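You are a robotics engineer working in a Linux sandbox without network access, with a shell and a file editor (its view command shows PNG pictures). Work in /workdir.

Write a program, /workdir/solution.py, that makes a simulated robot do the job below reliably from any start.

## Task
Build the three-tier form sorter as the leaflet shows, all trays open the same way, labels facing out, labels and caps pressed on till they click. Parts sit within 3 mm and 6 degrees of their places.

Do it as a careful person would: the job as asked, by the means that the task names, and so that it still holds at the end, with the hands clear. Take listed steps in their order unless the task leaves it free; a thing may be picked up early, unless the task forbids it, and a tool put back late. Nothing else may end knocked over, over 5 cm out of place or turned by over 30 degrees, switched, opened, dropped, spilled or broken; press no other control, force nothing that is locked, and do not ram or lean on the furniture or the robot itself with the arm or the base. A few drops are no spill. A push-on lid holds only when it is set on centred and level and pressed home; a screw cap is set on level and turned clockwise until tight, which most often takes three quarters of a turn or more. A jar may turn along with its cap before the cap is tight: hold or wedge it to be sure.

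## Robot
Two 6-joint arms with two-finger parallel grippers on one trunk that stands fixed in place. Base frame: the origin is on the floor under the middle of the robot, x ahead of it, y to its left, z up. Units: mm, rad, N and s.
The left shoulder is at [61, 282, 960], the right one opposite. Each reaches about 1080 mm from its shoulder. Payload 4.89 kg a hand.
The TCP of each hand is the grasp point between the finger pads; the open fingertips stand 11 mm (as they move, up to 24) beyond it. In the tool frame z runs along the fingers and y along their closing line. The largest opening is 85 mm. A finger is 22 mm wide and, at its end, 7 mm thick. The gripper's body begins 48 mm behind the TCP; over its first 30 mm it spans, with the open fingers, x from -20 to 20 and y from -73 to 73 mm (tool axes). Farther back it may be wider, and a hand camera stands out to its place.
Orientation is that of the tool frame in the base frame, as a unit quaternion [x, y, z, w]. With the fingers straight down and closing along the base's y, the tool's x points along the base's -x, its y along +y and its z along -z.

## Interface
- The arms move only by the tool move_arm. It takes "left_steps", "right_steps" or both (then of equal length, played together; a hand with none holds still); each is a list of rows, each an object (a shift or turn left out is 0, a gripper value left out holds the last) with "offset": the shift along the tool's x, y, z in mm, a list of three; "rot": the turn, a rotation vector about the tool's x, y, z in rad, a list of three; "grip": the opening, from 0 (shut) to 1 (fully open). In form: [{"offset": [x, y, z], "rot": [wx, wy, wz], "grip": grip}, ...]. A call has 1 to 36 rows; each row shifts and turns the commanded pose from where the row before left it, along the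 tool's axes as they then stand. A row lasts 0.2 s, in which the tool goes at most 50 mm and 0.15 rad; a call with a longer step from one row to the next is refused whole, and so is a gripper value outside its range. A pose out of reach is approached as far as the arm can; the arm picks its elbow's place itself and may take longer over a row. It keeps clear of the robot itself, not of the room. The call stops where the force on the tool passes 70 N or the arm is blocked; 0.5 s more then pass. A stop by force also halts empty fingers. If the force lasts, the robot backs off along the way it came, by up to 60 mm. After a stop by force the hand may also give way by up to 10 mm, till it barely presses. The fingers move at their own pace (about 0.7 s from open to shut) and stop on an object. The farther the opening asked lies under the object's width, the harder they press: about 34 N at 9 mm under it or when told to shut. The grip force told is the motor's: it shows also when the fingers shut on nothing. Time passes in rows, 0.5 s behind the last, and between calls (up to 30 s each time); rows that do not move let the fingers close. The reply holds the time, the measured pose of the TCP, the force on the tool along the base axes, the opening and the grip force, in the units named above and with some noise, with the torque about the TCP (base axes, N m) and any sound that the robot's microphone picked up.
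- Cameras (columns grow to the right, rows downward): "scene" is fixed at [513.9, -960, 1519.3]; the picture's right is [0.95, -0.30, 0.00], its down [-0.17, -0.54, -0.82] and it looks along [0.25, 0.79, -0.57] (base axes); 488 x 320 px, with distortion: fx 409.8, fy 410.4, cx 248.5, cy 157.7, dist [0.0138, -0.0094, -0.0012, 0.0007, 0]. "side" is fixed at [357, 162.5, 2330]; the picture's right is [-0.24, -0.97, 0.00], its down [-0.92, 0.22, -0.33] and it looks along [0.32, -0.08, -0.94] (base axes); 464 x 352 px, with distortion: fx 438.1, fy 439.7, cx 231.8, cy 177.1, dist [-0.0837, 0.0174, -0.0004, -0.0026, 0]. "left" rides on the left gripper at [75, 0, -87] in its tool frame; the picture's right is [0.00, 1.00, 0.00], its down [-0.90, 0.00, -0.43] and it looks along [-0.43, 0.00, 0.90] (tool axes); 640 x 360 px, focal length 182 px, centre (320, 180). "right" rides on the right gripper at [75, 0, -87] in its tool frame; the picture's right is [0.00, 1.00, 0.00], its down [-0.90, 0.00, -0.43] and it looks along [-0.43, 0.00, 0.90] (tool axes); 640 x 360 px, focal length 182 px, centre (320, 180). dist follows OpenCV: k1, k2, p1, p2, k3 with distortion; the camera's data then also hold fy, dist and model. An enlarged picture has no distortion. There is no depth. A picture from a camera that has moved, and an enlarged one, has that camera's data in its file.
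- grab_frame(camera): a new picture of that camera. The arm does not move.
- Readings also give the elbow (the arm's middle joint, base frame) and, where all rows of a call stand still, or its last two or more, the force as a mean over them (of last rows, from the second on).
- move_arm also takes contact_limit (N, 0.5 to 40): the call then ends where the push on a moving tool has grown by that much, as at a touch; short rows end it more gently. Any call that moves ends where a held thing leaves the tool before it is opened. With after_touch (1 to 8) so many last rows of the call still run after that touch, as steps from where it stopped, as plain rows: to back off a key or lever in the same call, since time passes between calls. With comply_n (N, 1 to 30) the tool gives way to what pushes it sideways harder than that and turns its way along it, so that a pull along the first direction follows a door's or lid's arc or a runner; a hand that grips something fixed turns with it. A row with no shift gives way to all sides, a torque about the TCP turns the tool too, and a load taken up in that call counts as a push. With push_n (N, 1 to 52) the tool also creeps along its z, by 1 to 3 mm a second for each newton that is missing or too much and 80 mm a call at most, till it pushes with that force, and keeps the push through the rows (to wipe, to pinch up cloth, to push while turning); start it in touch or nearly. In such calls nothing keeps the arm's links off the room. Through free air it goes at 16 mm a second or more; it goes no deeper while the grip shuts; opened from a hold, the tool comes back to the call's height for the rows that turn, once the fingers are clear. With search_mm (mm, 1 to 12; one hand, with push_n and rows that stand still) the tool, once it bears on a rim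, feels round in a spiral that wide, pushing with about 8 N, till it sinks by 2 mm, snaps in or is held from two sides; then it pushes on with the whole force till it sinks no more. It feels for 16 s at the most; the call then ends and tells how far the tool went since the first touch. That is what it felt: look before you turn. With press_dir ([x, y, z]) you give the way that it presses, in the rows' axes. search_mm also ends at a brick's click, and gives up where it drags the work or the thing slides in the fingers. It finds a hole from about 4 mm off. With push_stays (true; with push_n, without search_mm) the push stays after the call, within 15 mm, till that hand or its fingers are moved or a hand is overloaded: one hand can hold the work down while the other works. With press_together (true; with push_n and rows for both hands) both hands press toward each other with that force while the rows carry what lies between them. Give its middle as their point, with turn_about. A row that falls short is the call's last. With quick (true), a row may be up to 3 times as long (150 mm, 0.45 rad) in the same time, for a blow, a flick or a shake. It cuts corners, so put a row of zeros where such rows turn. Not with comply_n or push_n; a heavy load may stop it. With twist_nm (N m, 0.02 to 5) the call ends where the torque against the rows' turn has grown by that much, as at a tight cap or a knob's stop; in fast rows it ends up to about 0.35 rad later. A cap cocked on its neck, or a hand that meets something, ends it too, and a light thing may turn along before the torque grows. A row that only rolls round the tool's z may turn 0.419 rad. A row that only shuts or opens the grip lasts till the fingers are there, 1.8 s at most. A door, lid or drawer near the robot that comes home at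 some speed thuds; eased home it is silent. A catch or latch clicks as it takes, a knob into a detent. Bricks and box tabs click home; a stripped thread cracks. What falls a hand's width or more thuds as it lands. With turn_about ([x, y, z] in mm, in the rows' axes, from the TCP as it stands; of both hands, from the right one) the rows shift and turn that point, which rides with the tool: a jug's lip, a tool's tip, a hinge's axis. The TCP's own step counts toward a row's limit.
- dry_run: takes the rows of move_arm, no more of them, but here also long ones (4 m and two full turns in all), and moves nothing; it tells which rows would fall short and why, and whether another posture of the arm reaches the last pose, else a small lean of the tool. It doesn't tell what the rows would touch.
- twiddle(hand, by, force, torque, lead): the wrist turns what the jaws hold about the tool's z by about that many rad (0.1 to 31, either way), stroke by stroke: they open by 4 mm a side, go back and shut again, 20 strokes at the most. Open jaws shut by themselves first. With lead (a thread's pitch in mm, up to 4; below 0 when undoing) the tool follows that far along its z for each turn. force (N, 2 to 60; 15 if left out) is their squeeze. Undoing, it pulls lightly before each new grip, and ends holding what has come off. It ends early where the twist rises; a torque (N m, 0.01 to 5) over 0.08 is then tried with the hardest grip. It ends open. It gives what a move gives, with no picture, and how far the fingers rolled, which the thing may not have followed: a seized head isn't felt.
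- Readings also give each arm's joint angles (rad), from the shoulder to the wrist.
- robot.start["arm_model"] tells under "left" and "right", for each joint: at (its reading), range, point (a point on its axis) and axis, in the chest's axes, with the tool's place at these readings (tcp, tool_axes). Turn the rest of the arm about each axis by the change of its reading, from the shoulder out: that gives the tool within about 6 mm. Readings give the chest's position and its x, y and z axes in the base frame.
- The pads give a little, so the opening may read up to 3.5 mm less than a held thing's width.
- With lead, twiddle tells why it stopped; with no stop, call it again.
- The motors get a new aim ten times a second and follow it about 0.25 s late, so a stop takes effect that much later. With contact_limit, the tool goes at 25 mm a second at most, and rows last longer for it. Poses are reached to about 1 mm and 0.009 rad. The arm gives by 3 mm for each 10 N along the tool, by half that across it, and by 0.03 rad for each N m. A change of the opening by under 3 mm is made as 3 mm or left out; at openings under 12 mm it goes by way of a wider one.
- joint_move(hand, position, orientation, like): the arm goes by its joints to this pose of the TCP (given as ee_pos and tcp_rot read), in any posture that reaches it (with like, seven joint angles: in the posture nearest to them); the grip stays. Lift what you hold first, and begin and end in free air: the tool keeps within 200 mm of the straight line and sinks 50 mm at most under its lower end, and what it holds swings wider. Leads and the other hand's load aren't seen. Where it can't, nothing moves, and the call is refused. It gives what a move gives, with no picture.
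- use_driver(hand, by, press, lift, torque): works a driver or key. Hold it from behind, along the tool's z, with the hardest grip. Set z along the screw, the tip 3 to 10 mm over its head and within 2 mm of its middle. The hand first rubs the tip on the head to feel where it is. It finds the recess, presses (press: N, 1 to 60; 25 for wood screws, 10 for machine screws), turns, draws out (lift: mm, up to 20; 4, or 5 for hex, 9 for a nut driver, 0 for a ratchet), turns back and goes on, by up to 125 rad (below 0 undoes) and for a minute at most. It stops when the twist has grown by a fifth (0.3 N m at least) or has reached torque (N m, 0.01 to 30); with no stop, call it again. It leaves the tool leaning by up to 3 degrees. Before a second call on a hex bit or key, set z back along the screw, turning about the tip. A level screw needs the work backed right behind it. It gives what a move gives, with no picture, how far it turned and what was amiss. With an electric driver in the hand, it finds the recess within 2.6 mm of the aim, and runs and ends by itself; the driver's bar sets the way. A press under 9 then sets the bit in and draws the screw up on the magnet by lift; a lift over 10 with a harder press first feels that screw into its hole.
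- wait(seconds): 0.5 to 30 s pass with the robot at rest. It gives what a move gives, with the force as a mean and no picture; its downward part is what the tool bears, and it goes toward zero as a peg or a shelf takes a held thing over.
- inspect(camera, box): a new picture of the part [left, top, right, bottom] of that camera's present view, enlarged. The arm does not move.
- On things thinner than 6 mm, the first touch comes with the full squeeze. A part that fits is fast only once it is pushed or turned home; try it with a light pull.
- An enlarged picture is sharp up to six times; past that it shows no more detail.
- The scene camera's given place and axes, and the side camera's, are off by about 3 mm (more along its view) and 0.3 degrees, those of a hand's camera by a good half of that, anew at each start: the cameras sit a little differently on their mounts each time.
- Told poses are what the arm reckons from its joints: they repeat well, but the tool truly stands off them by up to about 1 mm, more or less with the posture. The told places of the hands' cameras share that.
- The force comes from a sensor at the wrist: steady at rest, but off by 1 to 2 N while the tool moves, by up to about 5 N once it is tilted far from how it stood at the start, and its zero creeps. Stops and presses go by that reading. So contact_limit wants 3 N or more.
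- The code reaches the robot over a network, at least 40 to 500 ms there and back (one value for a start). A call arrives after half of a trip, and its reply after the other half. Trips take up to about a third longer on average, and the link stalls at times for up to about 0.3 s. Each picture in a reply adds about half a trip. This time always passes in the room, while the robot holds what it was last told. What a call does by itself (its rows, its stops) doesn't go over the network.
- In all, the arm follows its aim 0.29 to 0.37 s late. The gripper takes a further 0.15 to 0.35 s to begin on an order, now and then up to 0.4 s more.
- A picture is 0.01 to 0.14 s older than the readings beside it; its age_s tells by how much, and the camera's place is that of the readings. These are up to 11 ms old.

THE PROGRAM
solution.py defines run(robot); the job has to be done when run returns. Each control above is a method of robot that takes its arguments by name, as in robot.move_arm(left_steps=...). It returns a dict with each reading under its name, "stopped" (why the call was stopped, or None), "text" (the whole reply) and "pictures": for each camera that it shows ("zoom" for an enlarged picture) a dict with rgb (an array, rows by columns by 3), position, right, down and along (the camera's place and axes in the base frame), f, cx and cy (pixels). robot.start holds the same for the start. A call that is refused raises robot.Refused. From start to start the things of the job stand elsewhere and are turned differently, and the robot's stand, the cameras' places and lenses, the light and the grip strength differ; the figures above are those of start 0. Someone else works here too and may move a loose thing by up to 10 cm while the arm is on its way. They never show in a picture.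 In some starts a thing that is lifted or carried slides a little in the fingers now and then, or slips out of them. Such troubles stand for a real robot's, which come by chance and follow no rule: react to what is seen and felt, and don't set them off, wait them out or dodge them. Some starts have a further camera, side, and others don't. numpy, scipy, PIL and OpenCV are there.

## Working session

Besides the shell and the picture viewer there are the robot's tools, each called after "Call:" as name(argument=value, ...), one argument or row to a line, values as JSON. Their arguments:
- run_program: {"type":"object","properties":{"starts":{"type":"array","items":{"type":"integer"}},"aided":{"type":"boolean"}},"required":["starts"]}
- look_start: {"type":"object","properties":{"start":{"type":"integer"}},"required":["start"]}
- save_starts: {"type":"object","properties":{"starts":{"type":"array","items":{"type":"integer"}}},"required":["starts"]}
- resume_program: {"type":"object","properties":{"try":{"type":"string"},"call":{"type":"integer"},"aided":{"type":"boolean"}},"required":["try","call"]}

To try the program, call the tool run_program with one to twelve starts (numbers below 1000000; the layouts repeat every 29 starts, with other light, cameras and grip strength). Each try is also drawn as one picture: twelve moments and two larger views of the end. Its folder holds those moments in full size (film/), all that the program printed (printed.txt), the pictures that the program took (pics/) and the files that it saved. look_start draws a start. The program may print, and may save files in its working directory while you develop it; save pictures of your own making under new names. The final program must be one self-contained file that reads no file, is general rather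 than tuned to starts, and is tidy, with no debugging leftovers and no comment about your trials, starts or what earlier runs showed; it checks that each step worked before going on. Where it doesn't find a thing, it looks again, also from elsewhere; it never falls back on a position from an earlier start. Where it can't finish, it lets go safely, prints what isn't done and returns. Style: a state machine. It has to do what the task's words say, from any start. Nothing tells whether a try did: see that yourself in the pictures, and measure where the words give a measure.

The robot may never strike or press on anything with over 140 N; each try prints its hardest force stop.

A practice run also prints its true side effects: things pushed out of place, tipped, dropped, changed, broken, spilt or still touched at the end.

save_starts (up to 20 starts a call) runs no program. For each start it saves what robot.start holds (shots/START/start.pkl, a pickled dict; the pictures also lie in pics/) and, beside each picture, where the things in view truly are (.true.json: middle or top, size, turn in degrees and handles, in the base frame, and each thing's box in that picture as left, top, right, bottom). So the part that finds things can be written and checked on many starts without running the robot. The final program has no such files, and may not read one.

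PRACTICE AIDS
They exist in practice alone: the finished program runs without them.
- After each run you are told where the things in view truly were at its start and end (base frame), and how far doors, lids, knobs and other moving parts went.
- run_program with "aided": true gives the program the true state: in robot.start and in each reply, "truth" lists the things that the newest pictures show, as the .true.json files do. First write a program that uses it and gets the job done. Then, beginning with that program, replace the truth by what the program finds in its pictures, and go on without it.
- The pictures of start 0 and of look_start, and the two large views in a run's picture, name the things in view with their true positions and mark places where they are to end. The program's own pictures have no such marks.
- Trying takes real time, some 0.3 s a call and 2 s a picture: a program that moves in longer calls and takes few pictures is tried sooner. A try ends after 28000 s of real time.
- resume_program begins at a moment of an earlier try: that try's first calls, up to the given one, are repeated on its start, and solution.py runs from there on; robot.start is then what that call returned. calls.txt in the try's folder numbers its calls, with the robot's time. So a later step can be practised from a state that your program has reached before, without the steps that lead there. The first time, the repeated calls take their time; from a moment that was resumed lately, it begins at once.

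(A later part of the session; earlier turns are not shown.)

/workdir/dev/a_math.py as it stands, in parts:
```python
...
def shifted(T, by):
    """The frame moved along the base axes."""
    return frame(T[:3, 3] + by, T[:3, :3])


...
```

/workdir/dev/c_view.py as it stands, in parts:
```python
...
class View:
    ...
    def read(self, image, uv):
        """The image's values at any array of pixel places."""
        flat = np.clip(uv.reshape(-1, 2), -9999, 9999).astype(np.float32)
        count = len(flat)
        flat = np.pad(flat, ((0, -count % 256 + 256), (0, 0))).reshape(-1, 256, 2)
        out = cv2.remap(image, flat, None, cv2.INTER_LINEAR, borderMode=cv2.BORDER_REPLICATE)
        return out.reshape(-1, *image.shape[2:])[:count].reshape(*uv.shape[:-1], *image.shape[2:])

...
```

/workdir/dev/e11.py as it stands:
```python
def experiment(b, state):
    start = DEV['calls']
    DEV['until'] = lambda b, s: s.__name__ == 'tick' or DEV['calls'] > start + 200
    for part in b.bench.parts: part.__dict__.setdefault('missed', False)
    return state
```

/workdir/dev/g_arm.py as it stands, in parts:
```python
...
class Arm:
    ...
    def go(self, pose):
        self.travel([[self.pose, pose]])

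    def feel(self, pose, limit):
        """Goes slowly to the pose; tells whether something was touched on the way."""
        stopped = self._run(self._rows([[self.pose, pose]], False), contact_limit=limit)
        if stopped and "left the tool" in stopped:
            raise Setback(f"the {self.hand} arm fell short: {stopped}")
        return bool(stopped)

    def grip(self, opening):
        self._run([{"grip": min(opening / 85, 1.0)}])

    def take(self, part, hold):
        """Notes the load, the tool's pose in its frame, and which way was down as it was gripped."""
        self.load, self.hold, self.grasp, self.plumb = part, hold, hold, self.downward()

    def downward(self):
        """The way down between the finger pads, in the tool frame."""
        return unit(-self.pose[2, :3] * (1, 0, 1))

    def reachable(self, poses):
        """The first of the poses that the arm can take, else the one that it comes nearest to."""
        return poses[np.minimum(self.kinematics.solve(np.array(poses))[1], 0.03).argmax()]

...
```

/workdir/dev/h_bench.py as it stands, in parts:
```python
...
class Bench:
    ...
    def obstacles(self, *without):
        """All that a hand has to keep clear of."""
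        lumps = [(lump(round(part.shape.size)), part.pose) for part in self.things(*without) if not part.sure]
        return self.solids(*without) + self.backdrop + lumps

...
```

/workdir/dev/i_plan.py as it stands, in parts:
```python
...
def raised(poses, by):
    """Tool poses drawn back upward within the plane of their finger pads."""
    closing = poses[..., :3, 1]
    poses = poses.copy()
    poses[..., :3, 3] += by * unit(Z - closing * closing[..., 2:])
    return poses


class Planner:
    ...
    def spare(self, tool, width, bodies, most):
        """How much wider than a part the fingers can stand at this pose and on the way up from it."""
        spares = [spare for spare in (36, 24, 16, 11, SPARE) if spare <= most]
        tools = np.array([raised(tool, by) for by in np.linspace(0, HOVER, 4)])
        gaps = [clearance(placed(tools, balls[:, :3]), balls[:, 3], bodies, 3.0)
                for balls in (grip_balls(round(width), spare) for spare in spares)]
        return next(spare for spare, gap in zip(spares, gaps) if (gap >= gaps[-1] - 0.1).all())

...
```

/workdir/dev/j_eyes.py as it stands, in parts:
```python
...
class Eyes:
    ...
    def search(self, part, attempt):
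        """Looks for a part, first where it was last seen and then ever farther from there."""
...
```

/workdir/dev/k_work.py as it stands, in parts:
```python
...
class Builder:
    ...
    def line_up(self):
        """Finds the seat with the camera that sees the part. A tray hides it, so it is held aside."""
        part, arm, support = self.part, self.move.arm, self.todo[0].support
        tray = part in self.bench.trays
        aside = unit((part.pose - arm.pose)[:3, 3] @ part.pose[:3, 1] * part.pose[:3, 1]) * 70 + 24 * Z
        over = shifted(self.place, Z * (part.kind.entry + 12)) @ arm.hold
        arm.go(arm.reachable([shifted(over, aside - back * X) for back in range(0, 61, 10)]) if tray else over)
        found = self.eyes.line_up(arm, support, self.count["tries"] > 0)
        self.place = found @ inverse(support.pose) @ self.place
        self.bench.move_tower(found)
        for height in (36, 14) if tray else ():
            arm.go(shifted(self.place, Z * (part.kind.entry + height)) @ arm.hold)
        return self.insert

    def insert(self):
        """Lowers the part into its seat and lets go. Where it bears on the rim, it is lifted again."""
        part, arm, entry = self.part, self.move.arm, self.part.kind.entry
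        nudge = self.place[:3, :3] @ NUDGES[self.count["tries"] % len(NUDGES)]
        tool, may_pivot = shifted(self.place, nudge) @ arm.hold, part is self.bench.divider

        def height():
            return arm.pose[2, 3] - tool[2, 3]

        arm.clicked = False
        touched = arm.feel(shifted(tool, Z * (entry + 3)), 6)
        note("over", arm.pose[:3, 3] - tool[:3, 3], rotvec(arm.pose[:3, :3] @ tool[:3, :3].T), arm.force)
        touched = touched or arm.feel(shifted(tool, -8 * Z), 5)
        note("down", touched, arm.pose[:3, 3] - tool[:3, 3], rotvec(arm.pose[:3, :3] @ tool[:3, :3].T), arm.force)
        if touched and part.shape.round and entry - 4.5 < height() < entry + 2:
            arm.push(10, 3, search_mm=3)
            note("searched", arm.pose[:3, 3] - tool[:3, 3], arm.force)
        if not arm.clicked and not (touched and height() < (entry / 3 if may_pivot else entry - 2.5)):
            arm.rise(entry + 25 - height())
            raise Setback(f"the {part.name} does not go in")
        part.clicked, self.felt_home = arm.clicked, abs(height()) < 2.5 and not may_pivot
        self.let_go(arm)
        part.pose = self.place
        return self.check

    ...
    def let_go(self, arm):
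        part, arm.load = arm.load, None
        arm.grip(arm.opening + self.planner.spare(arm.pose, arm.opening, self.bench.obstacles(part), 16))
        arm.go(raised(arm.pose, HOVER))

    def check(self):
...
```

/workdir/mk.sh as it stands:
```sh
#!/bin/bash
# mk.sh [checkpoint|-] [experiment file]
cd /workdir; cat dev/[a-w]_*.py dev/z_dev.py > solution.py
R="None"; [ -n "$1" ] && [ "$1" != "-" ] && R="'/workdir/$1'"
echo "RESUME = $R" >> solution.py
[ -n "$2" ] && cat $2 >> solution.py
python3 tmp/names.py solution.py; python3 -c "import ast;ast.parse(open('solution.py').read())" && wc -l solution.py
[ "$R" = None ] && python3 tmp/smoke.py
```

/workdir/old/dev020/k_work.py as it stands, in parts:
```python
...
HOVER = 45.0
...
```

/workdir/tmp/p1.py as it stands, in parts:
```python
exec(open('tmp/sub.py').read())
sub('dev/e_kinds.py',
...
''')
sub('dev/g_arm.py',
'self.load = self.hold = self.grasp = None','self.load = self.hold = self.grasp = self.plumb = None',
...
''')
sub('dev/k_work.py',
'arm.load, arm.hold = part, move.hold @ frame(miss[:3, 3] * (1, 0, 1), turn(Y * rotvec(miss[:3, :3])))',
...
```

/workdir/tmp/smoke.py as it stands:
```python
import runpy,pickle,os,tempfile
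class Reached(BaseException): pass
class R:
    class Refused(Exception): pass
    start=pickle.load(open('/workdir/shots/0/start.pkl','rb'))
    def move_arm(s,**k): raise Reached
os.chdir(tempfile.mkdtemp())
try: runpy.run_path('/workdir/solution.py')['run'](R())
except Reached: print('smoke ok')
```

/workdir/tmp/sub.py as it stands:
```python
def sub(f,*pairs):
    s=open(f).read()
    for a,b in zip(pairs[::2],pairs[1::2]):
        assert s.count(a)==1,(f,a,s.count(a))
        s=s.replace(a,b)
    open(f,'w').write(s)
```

```bash
cd /workdir && python3 - <<'E'
exec(open('tmp/sub.py').read())
sub('dev/g_arm.py',
'''        self.load, self.hold, self.grasp, self.plumb = part, hold, hold, self.downward()
''','''        self.load, self.hold, self.grasp, self.plumb = part, hold, hold, self.downward()
        self.clicked = False

    def release(self):
        """Notes that the load has left the hand, and whether it clicked while it was held; gives it."""
        part, self.load = self.load, None
        part.clicked = self.clicked
        return part
''')
sub('dev/k_work.py',
'''        arm.clicked = False
        touched = arm.feel(shifted(tool, Z * (entry + 3)), 6)
''','''        touched = arm.feel(shifted(tool, Z * (entry + 3)), 6)
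''',
'''        part.clicked, self.felt_home = arm.clicked, abs(height()) < 2.5 and not may_pivot
''','''        self.felt_home = abs(height()) < 2.5 and not may_pivot
''',
'''        part, arm.load = arm.load, None
        arm.grip(arm.opening + self.planner.spare(arm.pose, arm.opening, self.bench.obstacles(part), 16))
        arm.go(raised(arm.pose, HOVER))
''','''        """Opens the fingers and draws them up. A part may still click home meanwhile."""
        part = arm.release()
        arm.grip(arm.opening + self.planner.spare(arm.pose, arm.opening, self.bench.obstacles(part), 16))
        arm.go(raised(arm.pose, HOVER))
        part.clicked |= arm.clicked
''',
'''                    part, arm.load = arm.load, None
                    print(f"The {part.name} has slipped''','''                    part = arm.release()
                    print(f"The {part.name} has slipped''')
E
grep -n "clicked" dev/[a-w]_*.py; sed -n 150,429p dev/j_eyes.py
```

```text
dev/e_kinds.py:90:        self.sure = self.doubtful = self.stray = self.laid_out = self.clicked = self.missed = False
dev/g_arm.py:32:        self.clicked = False
dev/g_arm.py:44:        self.clicked |= "snap" in heard or "click" in heard
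dev/g_arm.py:90:        self.clicked = False
dev/g_arm.py:93:        """Notes that the load has left the hand, and whether it clicked while it was held; gives it."""
dev/g_arm.py:95:        part.clicked = self.clicked
dev/k_work.py:72:            if step.support is bench.top_tray() and not (part.clicked or part.missed or self.eyes.still_seated(part)):
dev/k_work.py:190:        part.stray, part.clicked, part.missed = True, False, False
dev/k_work.py:263:        if not arm.clicked and not (touched and height() < (entry / 3 if may_pivot else entry - 2.5)):
dev/k_work.py:309:        part.clicked |= arm.clicked
dev/k_work.py:317:        if not part.clicked and (found is None or not self.in_seat(part, goal)):
dev/k_work.py:321:            return self.tick if part.clicked else self.press
dev/k_work.py:329:        arm.clicked = False
dev/k_work.py:349:            if touched and not arm.clicked and not part.clicked:
dev/k_work.py:351:                note("pushed", force, arm.pose[:3, 3] - tool[:3, 3], arm.force, arm.clicked, stopped)
dev/k_work.py:354:        part.clicked |= arm.clicked
dev/k_work.py:355:        if not (part.clicked if clicks else self.felt_home):
            if arm is not None:
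                views += [self.view(arm, middle + step * along, 95) for step in (-80, 80)]
        views += [self.view(arm)] if arm is not None else []
        guess = find_rack(views, bench.table, base, side)
        if guess is None:
            raise Setback("a rack is not seen")
        rack = fit(rack_shape(side), guess, views, (4, 4, 0.3, 0, 0, 0.02), bench.solids()).pose
        bench.racks[side] = rack_shape(side), rack
        stock = [(bench.risers, frame((x, 0, RAIL_TOP + 20)), 2) for x in RAIL_RISERS]
        stock += [(bench.caps, frame((x, 0, RAIL_TOP + 7)), 2) for x in RAIL_CAPS]
        stock += [([bench.divider], flat_frame(0, -HOLDER_Y, BOARD_TOP + 20, np.pi / 2), 15)] * (side < 0)
        for parts, slot, play in stock:
            part = next((each for each in parts if each.pose is None), None)
            if part is not None:
                found = fit(part.shape, rack @ slot, views, (play, 2, 0.5, 0, 0, 0), bench.solids(), rack[:3, :3])
                note("stock", part.name, found.pose, found.share, found.count, self.painted(part, found.pose, views))
                if found.share > 0.45 and self.painted(part, found.pose, views) > 0.6:
                    part.pose, part.sure, part.homes["rack"] = found.pose, True, found.pose
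        return views

    def painted(self, part, pose, views, colour=None):
        """The share of a label's or a cap's visible bulk that shows its colour, or the one given."""
        if part.colour == "pale" or part in self.bench.trays:
            return 1.0
        points, bodies = apply(pose, 0.75 * part.shape.points), self.bench.solids(part)
        window = 18 * (part in self.bench.labels)
        shown = [view.shows(colour or part.colour, points[view.sees(points, bodies)], window) for view in views]
        return float(np.concatenate(shown).mean()) if sum(map(len, shown)) > 5 else 0.0

    def sightings(self, part, views):
        """Places where the views show a patch like the part that no known thing accounts for."""
        bench = self.bench
        known = [apply(other.pose, other.shape.points) for other in bench.things()
                 if other.sure and (other.colour == part.colour or other is bench.divider)]
        known.append(apply(bench.backdrop[1][1], LEAFLET * (1, 0.98, 0.95) + 14 * Z))
        points = []
        for view in views:
            for uv in view.blobs(part.colour, TABLE_HEIGHT + 12, *PATCHES[part.name.split()[-1]], known=known):
                ray = view.rays(uv)
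                point = bench.surface(view.eye, ray)
                if point is not None and point[2] > TABLE_HEIGHT - 2:
                    point = point + ray * 9 / min(ray[2], -0.3)
                    if self.worth_a_look(part, point):
                        points.append(point)
        places, points = [], np.reshape(points, (-1, 3))
        while len(points):
            near = np.linalg.norm(points[:, None] - points, axis=2) < 1.1 * part.shape.size
            group = near[near.sum(1).argmax()]
            places.append((int(group.sum()), points[group].mean(0)))
            points = points[~group]
        return places

    def worth_a_look(self, part, point):
        """Whether a point is open from above, and neither a like part's place nor tried before."""
        bench = self.bench
        taken = [other.pose[:3, 3] for other in bench.things(part) if other.name == part.name]
        return (clearance(point[None, None], 0.0, bench.backdrop, 1.0)[0] > -12
                and all(np.linalg.norm(point - other) > 14 for other in self.duds + taken)
                and (part in bench.trays or bench.levels(point[None], part)[0] < point[2] + 35))

    def sight(self, views):
        """Gives rough places to those labels and caps that have none."""
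        bench = self.bench
        for parts in [[label] for label in bench.labels] + [bench.caps]:
            missing = [part for part in parts if part.pose is None]
            for count, point in self.sightings(missing[0], views) if missing else ():
                note("sighting", parts[0].name, count, point)
                if missing and count >= 2 and self.worth_a_look(missing[0], point):
                    missing.pop(0).pose = frame(point)

    def leads(self, part, spot, views, wide, least):
        """Rough poses in which the close views of a spot or the wide ones may show the part, the best first."""
        bench, poses = self.bench, []
        if part.colour != "pale":
            poses += [frame(point) for count, point in self.sightings(part, views + wide)
                      if count > 1 or np.linalg.norm(point - spot) < 150]
        spots = open_spots(bench.solids(), spot, 135, round(3 * grain(part.shape.size)))
        spots = spots[~bench.by_colour(part, spots) & (clearance(spots[:, None], 0.0, bench.backdrop) > 20)]
        if len(spots) and len(views) > 1:
            found = spot_by_edges(part, spots, views, bench.solids())
            note("by edges", *[x for merit, pose in found[:3] for x in (merit, pose[:3, 3])])
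            poses += [pose for merit, pose in found[:3] if merit > least]
        return poses

    def search(self, part, attempt):
        """Looks for a part, first where it was last seen and then ever farther from there."""
        bench, tower = self.bench, self.bench.trays[0].pose
        start = apply(bench.table, (250, -250, 0)) if part.last_seen is None else part.last_seen
        spots = [start] + sorted(apply(tower, SEARCH_SPOTS), key=lambda spot: np.linalg.norm(spot - start))
        self.duds, self.doubted = self.doubted, []
        for spot in np.array(spots):
            spot[2] = max(bench.levels(spot[None])[0], TABLE_HEIGHT) + 8
            outward = unit((spot - tower[:3, 3] - X) * (1, 1, 0))
            views, wide = [], []
            for side in (-1, 1):
                wanted = unit(Z + 0.45 * turn(Z * side * (1.0 + 0.4 * (attempt % 3))) @ outward)
                arm = self.look_from(spot, 280, lambda way: 6 * way @ wanted)
                if arm is not None:
                    views.append(self.view(arm, spot, 110 + part.shape.size))
                    wide += [] if part.colour == "pale" else [self.view(arm)]
            keep("search", part=part.name, views=views + wide, bodies=bench.solids(), pose=None, spot=spot)
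            if self.at_home(part, views):
                return
            for pose in self.leads(part, spot, views, wide, 1.7 - 0.3 * attempt):
                if self.worth_a_look(part, pose[:3, 3]):
                    part.pose = pose
                    self.examine(part)
                    if part.sure:
                        return

    def at_home(self, part, views):
        """Whether the views show the part in a hole or a slot that takes it; its pose is then set.

        The divider may stand there with one end raised.
        """
        spread, least = ((6, 6, 2, 0, 0, 0), 0.56) if part.shape.round else ((3, 14, 2, 0, 0.02, 0.02), 0.66)
        stands = [np.eye(4)]
        if part is self.bench.divider:
            spread = (3, 14, 2, 0.025, 0.03, 0.02)
            stands = [frame(abs(tilt) * part.shape.most[1] * Z, turn(X * tilt)) for tilt in np.linspace(-0.2, 0.2, 7)]
        for home in part.homes.values():
            found = max((fit(part.shape, home @ stand, views, spread, self.bench.solids(part), home[:3, :3])
                         for stand in stands), key=lambda each: each.share * min(each.count, 120))
            note("at home", part.name, found.pose[:3, 3] - home[:3, 3], found.share, found.count)
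            if found.share > least and found.count > 120 and self.painted(part, found.pose, views) > 0.6:
                part.pose, part.sure, part.doubtful = found.pose, True, False
                return True
        return False

    def examine(self, part, again=False):
        """Looks at a sighted part from several sides, till it is clear how it lies or that it isn't there.

        One that turns up at the rim of the pictures is looked at anew.
        """
        bench, views, guess = self.bench, [], None
        point, size = part.pose[:3, 3].copy(), max(part.shape.size, 32)

        def merit(way):
            apart = min([angle_between(way, view.eye - point) for view in views] + [0.9])
            sideways = 0.0 if guess is None else abs(way @ guess.pose[:3, 2])
            return 2 * apart + sideways - 2 * abs(angle_between(way, Z) - 0.62)

        for _ in range(5):
            arm = self.look_from(point, 128 + 1.8 * size, merit, part)
            if arm is None:
                break
            views.append(self.view(arm, point, size + 30))
            if len(views) >= 3:
                if self.at_home(part, views):
                    return
                guess = self.recognise(part, views)
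                if guess is not None and not again and np.linalg.norm(part.pose[:3, 3] - point) > 28:
                    return self.examine(part, True)
                if guess is None or not part.doubtful:
                    break
                point = part.pose[:3, 3]
        keep("examine", part=part.name, point=point, views=views, bodies=bench.solids(part), pose=part.pose)
        if guess is None:
            self.duds.append(point)
            part.lose()
        self.sight(views)
        for other in bench.things(part):
            if not other.sure and np.linalg.norm(other.pose[:3, 3] - point) < 50:
                self.recognise(other, views)
                other.sure = other.sure and not other.doubtful

    def recognise(self, part, views):
        """Takes the pose that the views show for a sighted part; gives the Guess, or None."""
        bench, point, size = self.bench, part.pose[:3, 3], part.shape.size
        bodies = bench.solids(part)
        spots = open_spots(bodies, point, size + 25, round(3 * grain(size)))
        by_colour = bench.by_colour(part, point[None])[0]
        guess = identify(part, spots, views, bodies, by_colour) if len(spots) else None
        if guess is None or guess.merit < 1.5 or self.mere_shade(part, guess.pose, views):
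            note("unrecognised", part.name, point, guess and guess.merit)
            part.sure = False
            return None
        pose, part.doubtful = bench.settled(part, guess.pose), guess.margin < 0.12
        if part in bench.labels + bench.trays:
            facing = (tray_facing if part in bench.trays else label_facing)(part, pose, views, bodies)
            pose, part.doubtful = (pose, True) if facing is None else (facing, False)
        elif part in bench.caps:
            part.doubtful |= np.abs(pose[2, :3]).max() < 0.9999 and not part.laid_out
        part.pose, part.sure = pose, True
        note("recognised", part.name, part.pose, guess.merit, guess.margin, guess.flat, part.doubtful)
        return guess

    def mere_shade(self, part, pose, views):
        """Whether what looks like a cap beside the base tray is only a dark corner of its wall."""
        base = self.bench.trays[0]
        outside = (np.abs(apply(inverse(base.pose), pose[:3, 3])[:2]) > (114, 80)).any()
        return part in self.bench.caps and outside and self.painted(part, pose, views, base.colour) > 0.3

    def doubt(self, part):
        """Forgets where a part seems to lie, so that the next search passes that place by."""
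        self.doubted.append(part.pose[:3, 3])
        part.lose()

    def refit(self, part, views, spread, least=0.35):
        """Fits a part where it is thought to be; gives the pose, or None if it isn't there."""
        found = fit(part.shape, part.pose, views, spread, self.bench.solids(part))
        painted = self.painted(part, found.pose, views)
        note("refit", part.name, found.pose[:3, 3] - part.pose[:3, 3], rotvec(found.pose[:3, :3] @ part.pose[:3, :3].T), found.share, found.count, painted)
        keep("refit", part=part.name, views=views, prior=part.pose, pose=found.pose, bodies=self.bench.solids(part))
        return found.pose if found.share > least and found.count > 12 and painted > 0.4 else None

    def close_view(self, arm, part, margin=15):
        """What a hand sees of a part that it holds or stands over."""
        return self.view(arm, None if part.shape.size > 50 else part.pose[:3, 3], part.shape.size + margin)

    def line_up(self, arm, support, from_aside):
        """Looks at the arm's load near its seat, and gives the pose of the tray that takes it.

        A load that has moved in the fingers is also looked at from aside.
        """
        part, spread = arm.load, (4, 4, 1, 0.004, 0.004, 0.02)
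        whole = self.view(arm)
        if part in self.bench.trays:
            corners = sorted(apply(support.pose, [(x, y, TRAY_HEIGHT) for x, y in HOLES]),
                             key=lambda corner: -np.linalg.norm(corner - part.pose[:3, 3]))
            views, close = [whole] + [self.view(arm, corner, 60) for corner in corners[:2]], [whole]
        else:
            close = [self.view(arm, part.pose[:3, 3] - Z * (0.4 * part.kind.entry + 5), part.shape.size + 16)]
            views = [whole, *close]
        found = self.refit(support, views, spread, 0.45)
        if found is None or from_aside or self.in_hand(arm, close):
            aside = self.side_views(arm)
            seen = self.refit(support, aside, spread, 0.45)
            found = seen if found is None else found
            if found is None:
                raise Setback(f"the {support.name} is not where it was")
            for view in aside if seen is not None else ():
                view.move(found @ inverse(seen) @ view.camera)
                close.append(view)
            self.in_hand(arm, close)
        return found

    def side_views(self, arm):
        """What the other hand sees of this arm's load and of what lies under it."""
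        part, along = arm.load, self.bench.table[:3, 0]
        across = -arm.kinematics.side * self.bench.table[:3, 1]
        tray = part in self.bench.trays
        point = part.pose[:3, 3] + (90 * across - 15 * Z) * tray
        wanted = unit(across + 0.8 * Z - 0.3 * along)
        helper = self.look_from(point, 240, lambda way: 5 * way @ wanted, part)
        if helper is None:
            return []
        if tray:
            return [self.view(helper, point - 30 * across + step * along, 85) for step in (-55, 55)]
        return [self.view(helper), self.view(helper, point, part.shape.size + 25)]

    def in_hand(self, arm, views):
        """Brings the hold on the arm's load up to date; tells whether it has moved in the fingers."""
        part, bodies, R = arm.load, self.bench.solids(arm.load), arm.pose[:3, :3]
        pose, pads = arm.pose @ inverse(arm.grasp), apply(arm.pose, (0, 0, finger_tip(arm.opening) - 8))
        play, droop = (1.0, 0.03) if part in self.bench.trays else (0.3, 0.01)

        def fitted(guess, down, aside, along, angle):
            return fit(part.shape, guess, views, (aside, play, along, droop, angle, 0.01), bodies,
                       R @ axes_from(down, Y), pads)

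        close = found = fitted(pose, arm.plumb, 1.2, 0.6, 0.01 if part in self.bench.labels else 0.04)
        least = close.share + (0.14 if len(views) == 1 else 0.05)
        ways = [arm.plumb] + [arm.downward()] * (angle_between(arm.plumb, arm.downward()) > 0.3)
        others = [(arm.plumb, fitted(arm.pose @ inverse(arm.hold), arm.plumb, 1.5, 1.2, 0.04))]
        others += [(down, fitted(shifted(pose, slide * R @ down), down, 2.5, 4.5, 0.2))
                   for down in ways for slide in np.arange(0, min(part.shape.size, 36), 6)]
        between = pads + np.array(list(itertools.product((-9, -4.5, 0, 4.5, 9), [0], (6, 0, -8, -16, -24)))) @ R.T
        for down, wide in others:
            sunk = (apply(wide.pose @ inverse(pose), pads) - pads) @ R @ down
            worth = wide.share - max(0.002 * sunk, -0.04 * sunk)
            if worth > least and part.shape.distance(apply(inverse(wide.pose), between)).min() < 0.3:
                found, least = wide, worth
        D = inverse(arm.pose) @ found.pose @ arm.grasp
        note("in hand", part.name, found.pose[:3, 3] - pose[:3, 3], rotvec(D[:3, :3]), close.share, found.share, found.count)
        keep("hand", part=part.name, views=views, prior=pose, pose=found.pose, bodies=[], tool=arm.pose, opening=arm.opening, plumb=arm.plumb)
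        if found.share < 0.36:
            raise Setback(f"the {part.name} is not seen in the hand")
        part.pose, arm.hold = found.pose, inverse(found.pose) @ arm.pose
        return found is not close
```

```bash
cd /workdir && cat > tmp/dv.py <<'E'
import glob,re,sys
for f in sorted(glob.glob('runs/04[24]*/log.txt')+glob.glob('runs/05[1-9]*/log.txt')):
    L=open(f).read().splitlines(); on=False; out=[]; last=None
    for l in L:
        if re.match(r'\s*\d+ move ',l):
            on='move divider' in l
            if on: m=re.search(r'move divider (\w+) \S+ \S+ (\w+) <.*?z\[(.*?)\]',l); out.append(f'|{m[1][0]} {m[2][0]}')
        if not on: continue
        m=re.match(r'\s*\d+ in hand divider \[(.*?)\] \[(.*?)\] (\S+) (\S+) (\d+)',l)
        if m: last=f'h[{" ".join(f"{float(x):.1f}" for x in m[1].split())}] r[{" ".join(f"{1000*float(x):.0f}" for x in m[2].split())}] {m[4]}'
        m=re.match(r'\s*\d+ down (\w+) \[(.*?)\]',l)
        if m: out.append(f'{last} D{float(m[2].split()[2]):.0f}')
        if 'SETBACK' in l: out.append('!'+l.split('SETBACK')[1][-18:].strip())
    print(f[5:17],' '.join(out)[:230])
E
python3 tmp/dv.py
```

```text
042_start123 |r T h[0.0 0.2 1.4] r[-1 26 1] 0.90 D0
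042_start124 |r T h[0.0 0.1 2.2] r[1 40 0] 0.85 D5
042_start125 
042_start126 |r T h[0.2 -0.2 0.2] r[0 -4 1] 0.97 D1
042_start127 |r T h[-0.1 -0.5 -0.4] r[-1 22 3] 0.89 D6
042_start128 |r T h[-0.8 0.0 -0.0] r[-9 3 -5] 0.98 D1
042_start129 |r T h[0.0 0.7 0.0] r[-0 3 0] 0.94 D2
042_start130 |r T h[-0.3 0.1 0.1] r[-4 2 -5] 0.90 D1
042_start167 |r F |l T h[0.0 -0.0 0.7] r[2 15 1] 0.99 D1
042_start170 |r F |l T !finds no free way |l T !finds no free way |l T !finds no free way |l T !finds no free way |l T !finds no free way |l T !finds no free way |l T h[0.0 0.1 0.0] r[-1 7 0] 0.93 D2
042_start173 |r F |l T h[0.3 0.2 -0.0] r[7 -2 7] 0.90 D1
042_start175 |r F |l T h[0.3 -0.1 1.3] r[8 25 -0] 0.95 D1
044_start131 |r T h[-0.1 -0.0 0.1] r[-0 0 -2] 0.91 D0
044_start132 |r T h[0.0 0.4 1.2] r[-0 22 1] 0.94 D1
044_start134 |r T h[0.0 0.4 0.1] r[2 3 -1] 0.89 D1
044_start135 |r T h[0.1 -0.0 -0.2] r[5 7 -3] 0.74 D1
044_start136 |r T h[-0.0 0.6 0.9] r[6 19 2] 0.96 D0
044_start137 |r T h[0.0 -0.1 0.0] r[1 2 -1] 0.86 D6
044_start140 |r T h[-0.7 -0.3 -0.6] r[-9 13 -4] 0.98 D6 !does not go home |l T h[0.1 -0.0 0.4] r[-1 8 -1] 1.00 D-0
044_start142 |r T h[-0.4 0.2 -0.2] r[-5 9 -1] 0.80 D2
044_start143 |r T h[0.0 0.3 1.3] r[1 25 -1] 0.94 D1
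044_start145 |r T h[-0.1 0.4 0.1] r[-2 3 -2] 0.99 D1
044_start147 |r T h[-0.1 -0.4 -1.2] r[-3 25 -1] 0.94 D1
044_start148 |r T h[-0.4 0.0 -0.3] r[-4 10 -1] 0.91 D25 !er does not go in h[0.2 0.5 2.4] r[4 -52 2] 0.93 D0
051_start161 |r T h[0.3 0.2 1.1] r[-7 20 -1] 0.93 D30 !er does not go in h[0.0 -1.4 -1.9] r[-3 -33 1] 0.92 D-0
051_start162 |r F |l T h[-0.1 0.1 1.0] r[0 17 1] 1.00 D-0
051_start163 |r T h[0.1 -0.3 -0.3] r[1 3 0] 0.87 D1
051_start164 |r T h[0.1 0.4 0.3] r[0 0 0] 0.95 D1
051_start165 |r T h[-0.2 0.2 0.9] r[9 18 2] 0.99 D1
051_start166 |r T h[-0.2 0.2 -0.2] r[-7 7 0] 0.85 D1
051_start168 |r T h[-0.2 -0.1 -0.1] r[4 -2 5] 0.97 D0
051_start169 |r T !the measured one |r F h[-0.1 -0.1 0.3] r[-3 8 -1] 0.93 D1
051_start171 |r T h[0.0 0.3 0.1] r[0 4 -1] 0.94 D1
051_start172 |r T h[0.0 0.0 0.7] r[-0 13 0] 0.98 D0
051_start174 |r T h[0.1 0.3 -0.1] r[-0 6 1] 0.96 D1
051_start176 |r T !the measured one |r T h[-0.2 0.3 0.5] r[-1 -9 -3] 0.96 D1
```

```bash
cd /workdir && for r in 051_start161 044_start148 044_start137; do echo $r; n=$(grep -n "move divider" runs/$r/log.txt | head -1 | cut -d: -f1); tail -n +$n runs/$r/log.txt | grep -v "sighting\|at home\|== " | cut -c1-170 | head -17; done
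```

```text
051_start161
 372 move divider right 1.03 4.00 True <839.1 -496.4 793.1 x[-0.93  0.1   0.34] z[-0.34  0.04 -0.94]> <922.9 -74.2 916.0 x[ 1.   -0.08  0.  ] z[0. 0. 1.]>
 374 refit divider [0.1 -0.3 0.0] [0.001 -0.0 0.0] 0.99 108 1.00
 377 gripped False [-0.3 -0.0 -0.6] [-0.005 0.004 0.002] 4.10 [0.9 -1.3 0.1]
 380 in hand divider [0.3 0.1 1.0] [-0.008 0.018 -0.001] 0.94 0.94 111
 383 refit red tray [-1.3 0.1 -0.0] [0.001 0.001 -0.001] 0.80 994 1.00
 383 in hand divider [0.3 0.2 1.1] [-0.007 0.02 -0.001] 0.93 0.93 97
 384 over [0.1 0.1 35.7] [-0.008 -0.002 -0.006] [0.2 -1.1 0.0]
 385 down True [0.2 0.4 30.4] [-0.007 -0.004 -0.006] [0.2 -1.3 1.4]
 386 SETBACK the divider does not go in 
 389 in hand divider [0.3 0.1 0.8] [-0.007 0.014 -0.001] 0.91 0.91 113
 392 refit red tray [0.2 0.2 -0.3] [0.001 0.0 0.0] 0.81 960 1.00
 395 refit red tray [1.4 0.3 -1.6] [0.001 -0.0 0.005] 0.72 739 1.00
 395 in hand divider [0.0 -1.4 -1.9] [-0.003 -0.033 0.001] 0.92 0.92 348
 396 over [-0.0 -0.1 36.4] [-0.0 -0.001 -0.001] [0.5 -1.3 0.1]
 397 down True [0.5 0.0 -0.1] [0.003 -0.001 -0.001] [0.3 -1.2 1.4]
 400 refit divider [0.5 0.4 0.9] [0.002 -0.015 -0.001] 0.98 143 1.00
 404 touch right True [0.1 0.2 -0.8] [-0.2 0.1 2.2]
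044_start148
 335 move divider right 2.02 4.00 True <769.1 -364.2 790.3 x[-0.76  0.05 -0.64] z[ 0.64 -0.04 -0.77]> <927.6 63.7 916.0 x[ 1.   -0.08  0.  ] z[0. 0. 1.]>
 337 refit divider [0.1 -0.2 0.0] [0.0 -0.0 0.0] 0.97 108 1.00
 340 gripped False [-0.2 0.4 0.0] [0.002 -0.002 0.0] 4.00 [-1.1 0.1 -0.3]
 343 in hand divider [-0.1 -0.0 -0.6] [-0.001 0.017 0.003] 0.97 0.97 34
 346 refit red tray [-0.3 0.7 -0.9] [-0.0 0.0 -0.001] 0.75 882 1.00
 346 in hand divider [-0.4 0.0 -0.3] [-0.004 0.01 -0.001] 0.91 0.91 36
 347 over [-0.5 1.3 36.2] [0.007 0.008 0.003] [-2.0 -0.5 -0.5]
 348 down True [-0.3 0.7 25.0] [0.007 -0.003 0.003] [-1.7 -0.3 0.0]
 349 SETBACK the divider does not go in 
 352 in hand divider [-0.0 0.1 0.7] [0.0 -0.015 0.002] 0.97 0.97 36
 355 refit red tray [-0.1 -0.1 -0.9] [-0.0 0.0 0.0] 0.76 895 1.00
 358 refit red tray [-0.3 -1.1 -0.1] [-0.003 0.001 -0.0] 0.84 829 1.00
 358 in hand divider [0.2 0.5 2.4] [0.004 -0.052 0.002] 0.93 0.93 295
 359 over [-0.1 0.0 35.5] [-0.004 0.004 -0.003] [-1.6 0.1 -1.1]
 360 down True [-0.4 0.5 0.3] [-0.003 0.002 -0.002] [-1.5 -0.5 0.0]
 363 refit divider [-0.3 -0.2 1.0] [0.005 -0.003 -0.003] 0.99 91 1.00
 368 touch left True [0.5 0.3 -0.8] [0.3 -0.2 1.9]
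044_start137
 380 move divider right 1.47 4.00 True <761.5 -447.1 792.0 x[-0.86  0.05 -0.5 ] z[ 0.5  -0.03 -0.87]> <925.1 -12.3 916.0 x[ 1.   -0.06  0.  ] z[0. 0. 1.]>
 382 refit divider [-0.6 -0.1 0.0] [-0.0 -0.0 0.001] 0.97 111 1.00
 385 gripped False [-0.7 0.3 0.5] [0.005 0.006 0.003] 3.90 [-1.0 0.3 0.2]
 389 in hand divider [-0.3 0.2 1.1] [0.002 -0.02 -0.008] 0.90 0.90 80
 392 refit red tray [-0.7 -0.3 -0.6] [0.002 0.001 -0.0] 0.77 758 1.00
 392 in hand divider [0.045 -0.141 0.039] [0.001 0.002 -0.001] 0.86 0.86 76
 393 over [-0.3 -0.5 36.6] [0.003 -0.0 -0.004] [0.1 -0.6 1.3]
 394 down True [1.1 -0.1 6.5] [0.007 -0.001 0.004] [-0.4 -0.9 1.2]
 397 refit divider [0.9 -0.1 1.4] [-0.002 -0.015 -0.001] 0.95 130 1.00
 400 touch right True [0.7 0.2 -0.7] [-0.3 0.0 1.4]
 401 pushed 15 [0.4 0.1 -0.9] [-0.5 -0.5 15.2] False None
 404 refit divider [0.5 0.4 0.5] [0.001 0.002 -0.0] 0.97 84 1.00
 411 recognised red label <792.7 433.1 753.8 x[ 0. -0. -1.] z[ 0.3   0.96 -0.  ]> 2.88 0.73 True True
 413 recognised red label <792.8 433.2 753.8 x[0. 0. 1.] z[ 0.3   0.95 -0.  ]> 2.96 0.79 True False
 413 plan red label 2.54 13.50 inf 2.32
 413 move red label left 2.54 57.60 False <792.4 432.0 775.7 x[0.3  0.94 0.2 ] z[ 0.06  0.19 -0.98]> <779.6 291.4 753.8 x[0. 0. 1.] z[-0.89 -0.45  0.  ]>
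 415 refit red label [-0.1 -0.2 0.1] [-0.001 0.001 0.002] 0.66 97 1.00
```

```bash
cd /workdir && python3 - <<'E'
exec(open('tmp/sub.py').read())
sub('dev/k_work.py',
'''        """Finds the seat with the camera that sees the part. A tray hides it, so it is held aside."""
''','''        """Finds the seat with the camera that sees the part. A tray hides it, so it is held aside.

        That camera sees the divider only edge on, so the other one helps.
        """
''',
'''self.eyes.line_up(arm, support, self.count["tries"] > 0)''','''self.eyes.line_up(arm, support, self.count["tries"] > 0 or part is self.bench.divider)''')
E
./mk.sh runs/051_start164/c0397.pkl dev/e11.py
```

```text
2869 solution.py
```

Call:
resume_program(
  try="051_start164",
  call=397,
)

```text
start 164: the program ran to its end; ended at 786 s after 5 calls; force stops 0; side effects: none; picture: runs/052_start164/film.png
truly, at the start (base frame, mm): blue form tray middle [795.0, 63.0, 758.0], turned -85.0 degrees; riser middle [706.0, 450.0, 784.0], turned -91.0 degrees; riser middle [691.0, -333.0, 784.0], turned -90.0 degrees; riser middle [752.0, 449.0, 784.0], turned -91.0 degrees; riser middle [936.0, 446.0, 784.0], turned -91.0 degrees; green form tray middle [818.0, 298.0, 766.0], turned -91.0 degrees; riser middle [737.0, -333.0, 784.0], turned -90.0 degrees; riser middle [798.0, 448.0, 784.0], turned -91.0 degrees; riser middle [921.0, -335.0, 784.0], turned -90.0 degrees; riser middle [783.0, -334.0, 784.0], turned -90.0 degrees; red form tray middle [806.0, -184.0, 766.0], turned -90.0 degrees; divider middle [805.0, -384.0, 768.0], turned 0.0 degrees; blue label clip middle [912.0, 496.0, 758.0], turned -1.0 degrees; green label clip middle [679.0, 534.0, 752.0],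 turned 124.0 degrees; red label clip middle [843.0, 499.0, 754.0], turned 98.0 degrees; corner cap middle [1000.0, 460.0, 749.0], turned 34.0 degrees
truly, at the end (base frame, mm): blue form tray middle [796.0, 64.0, 758.0], turned -85.0 degrees; riser middle [699.0, 147.0, 796.0], turned -144.0 degrees; riser middle [716.0, -35.0, 872.0], turned -25.0 degrees; riser middle [700.0, 146.0, 872.0], turned 175.0 degrees; riser middle [878.0, 163.0, 796.0], turned 154.0 degrees; green form tray middle [797.0, 64.0, 834.0], turned -85.0 degrees; riser middle [715.0, -34.0, 796.0], turned -25.0 degrees; riser middle [878.0, 162.0, 872.0], turned -144.0 degrees; riser middle [894.0, -18.0, 796.0], turned -64.0 degrees; riser middle [894.0, -19.0, 872.0], turned 136.0 degrees; red form tray middle [797.0, 64.0, 910.0], turned -85.0 degrees; divider middle [867.0, 69.0, 916.0], turned 95.0 degrees; blue label clip middle [682.0, 54.0, 766.0], turned -85.0 degrees; green label clip middle [682.0, 54.0, 842.0], turned -85.0 degrees; red label clip middle [683.0, 54.0, 918.0], turned -85.0 degrees; corner cap middle [879.0, 162.0, 932.0], turned 94.0 degrees
```

```bash
cd /workdir && cp old/final_046.py solution.py; cut -c1-160 runs/052_start164/log.txt | head -20
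```

```text
 397 == insert t=0 cpu=2
 398 over [0.0 -0.3 11.6] [0.003 0.004 0.004] [0.4 -0.4 -1.1]
 399 down True [0.6 0.4 2.4] [-0.003 -0.002 -0.003] [-0.2 0.2 0.4]
 401 == check t=786 cpu=2
 402 refit cap [0.4 -0.2 2.6] [0.006 -0.009 0.001] 0.55 79 1.00
 402 == tick t=786 cpu=2
```

```bash
cd /workdir && ./mk.sh -
```

```text
UNDEFINED run experiment
2864 solution.py
smoke ok
```

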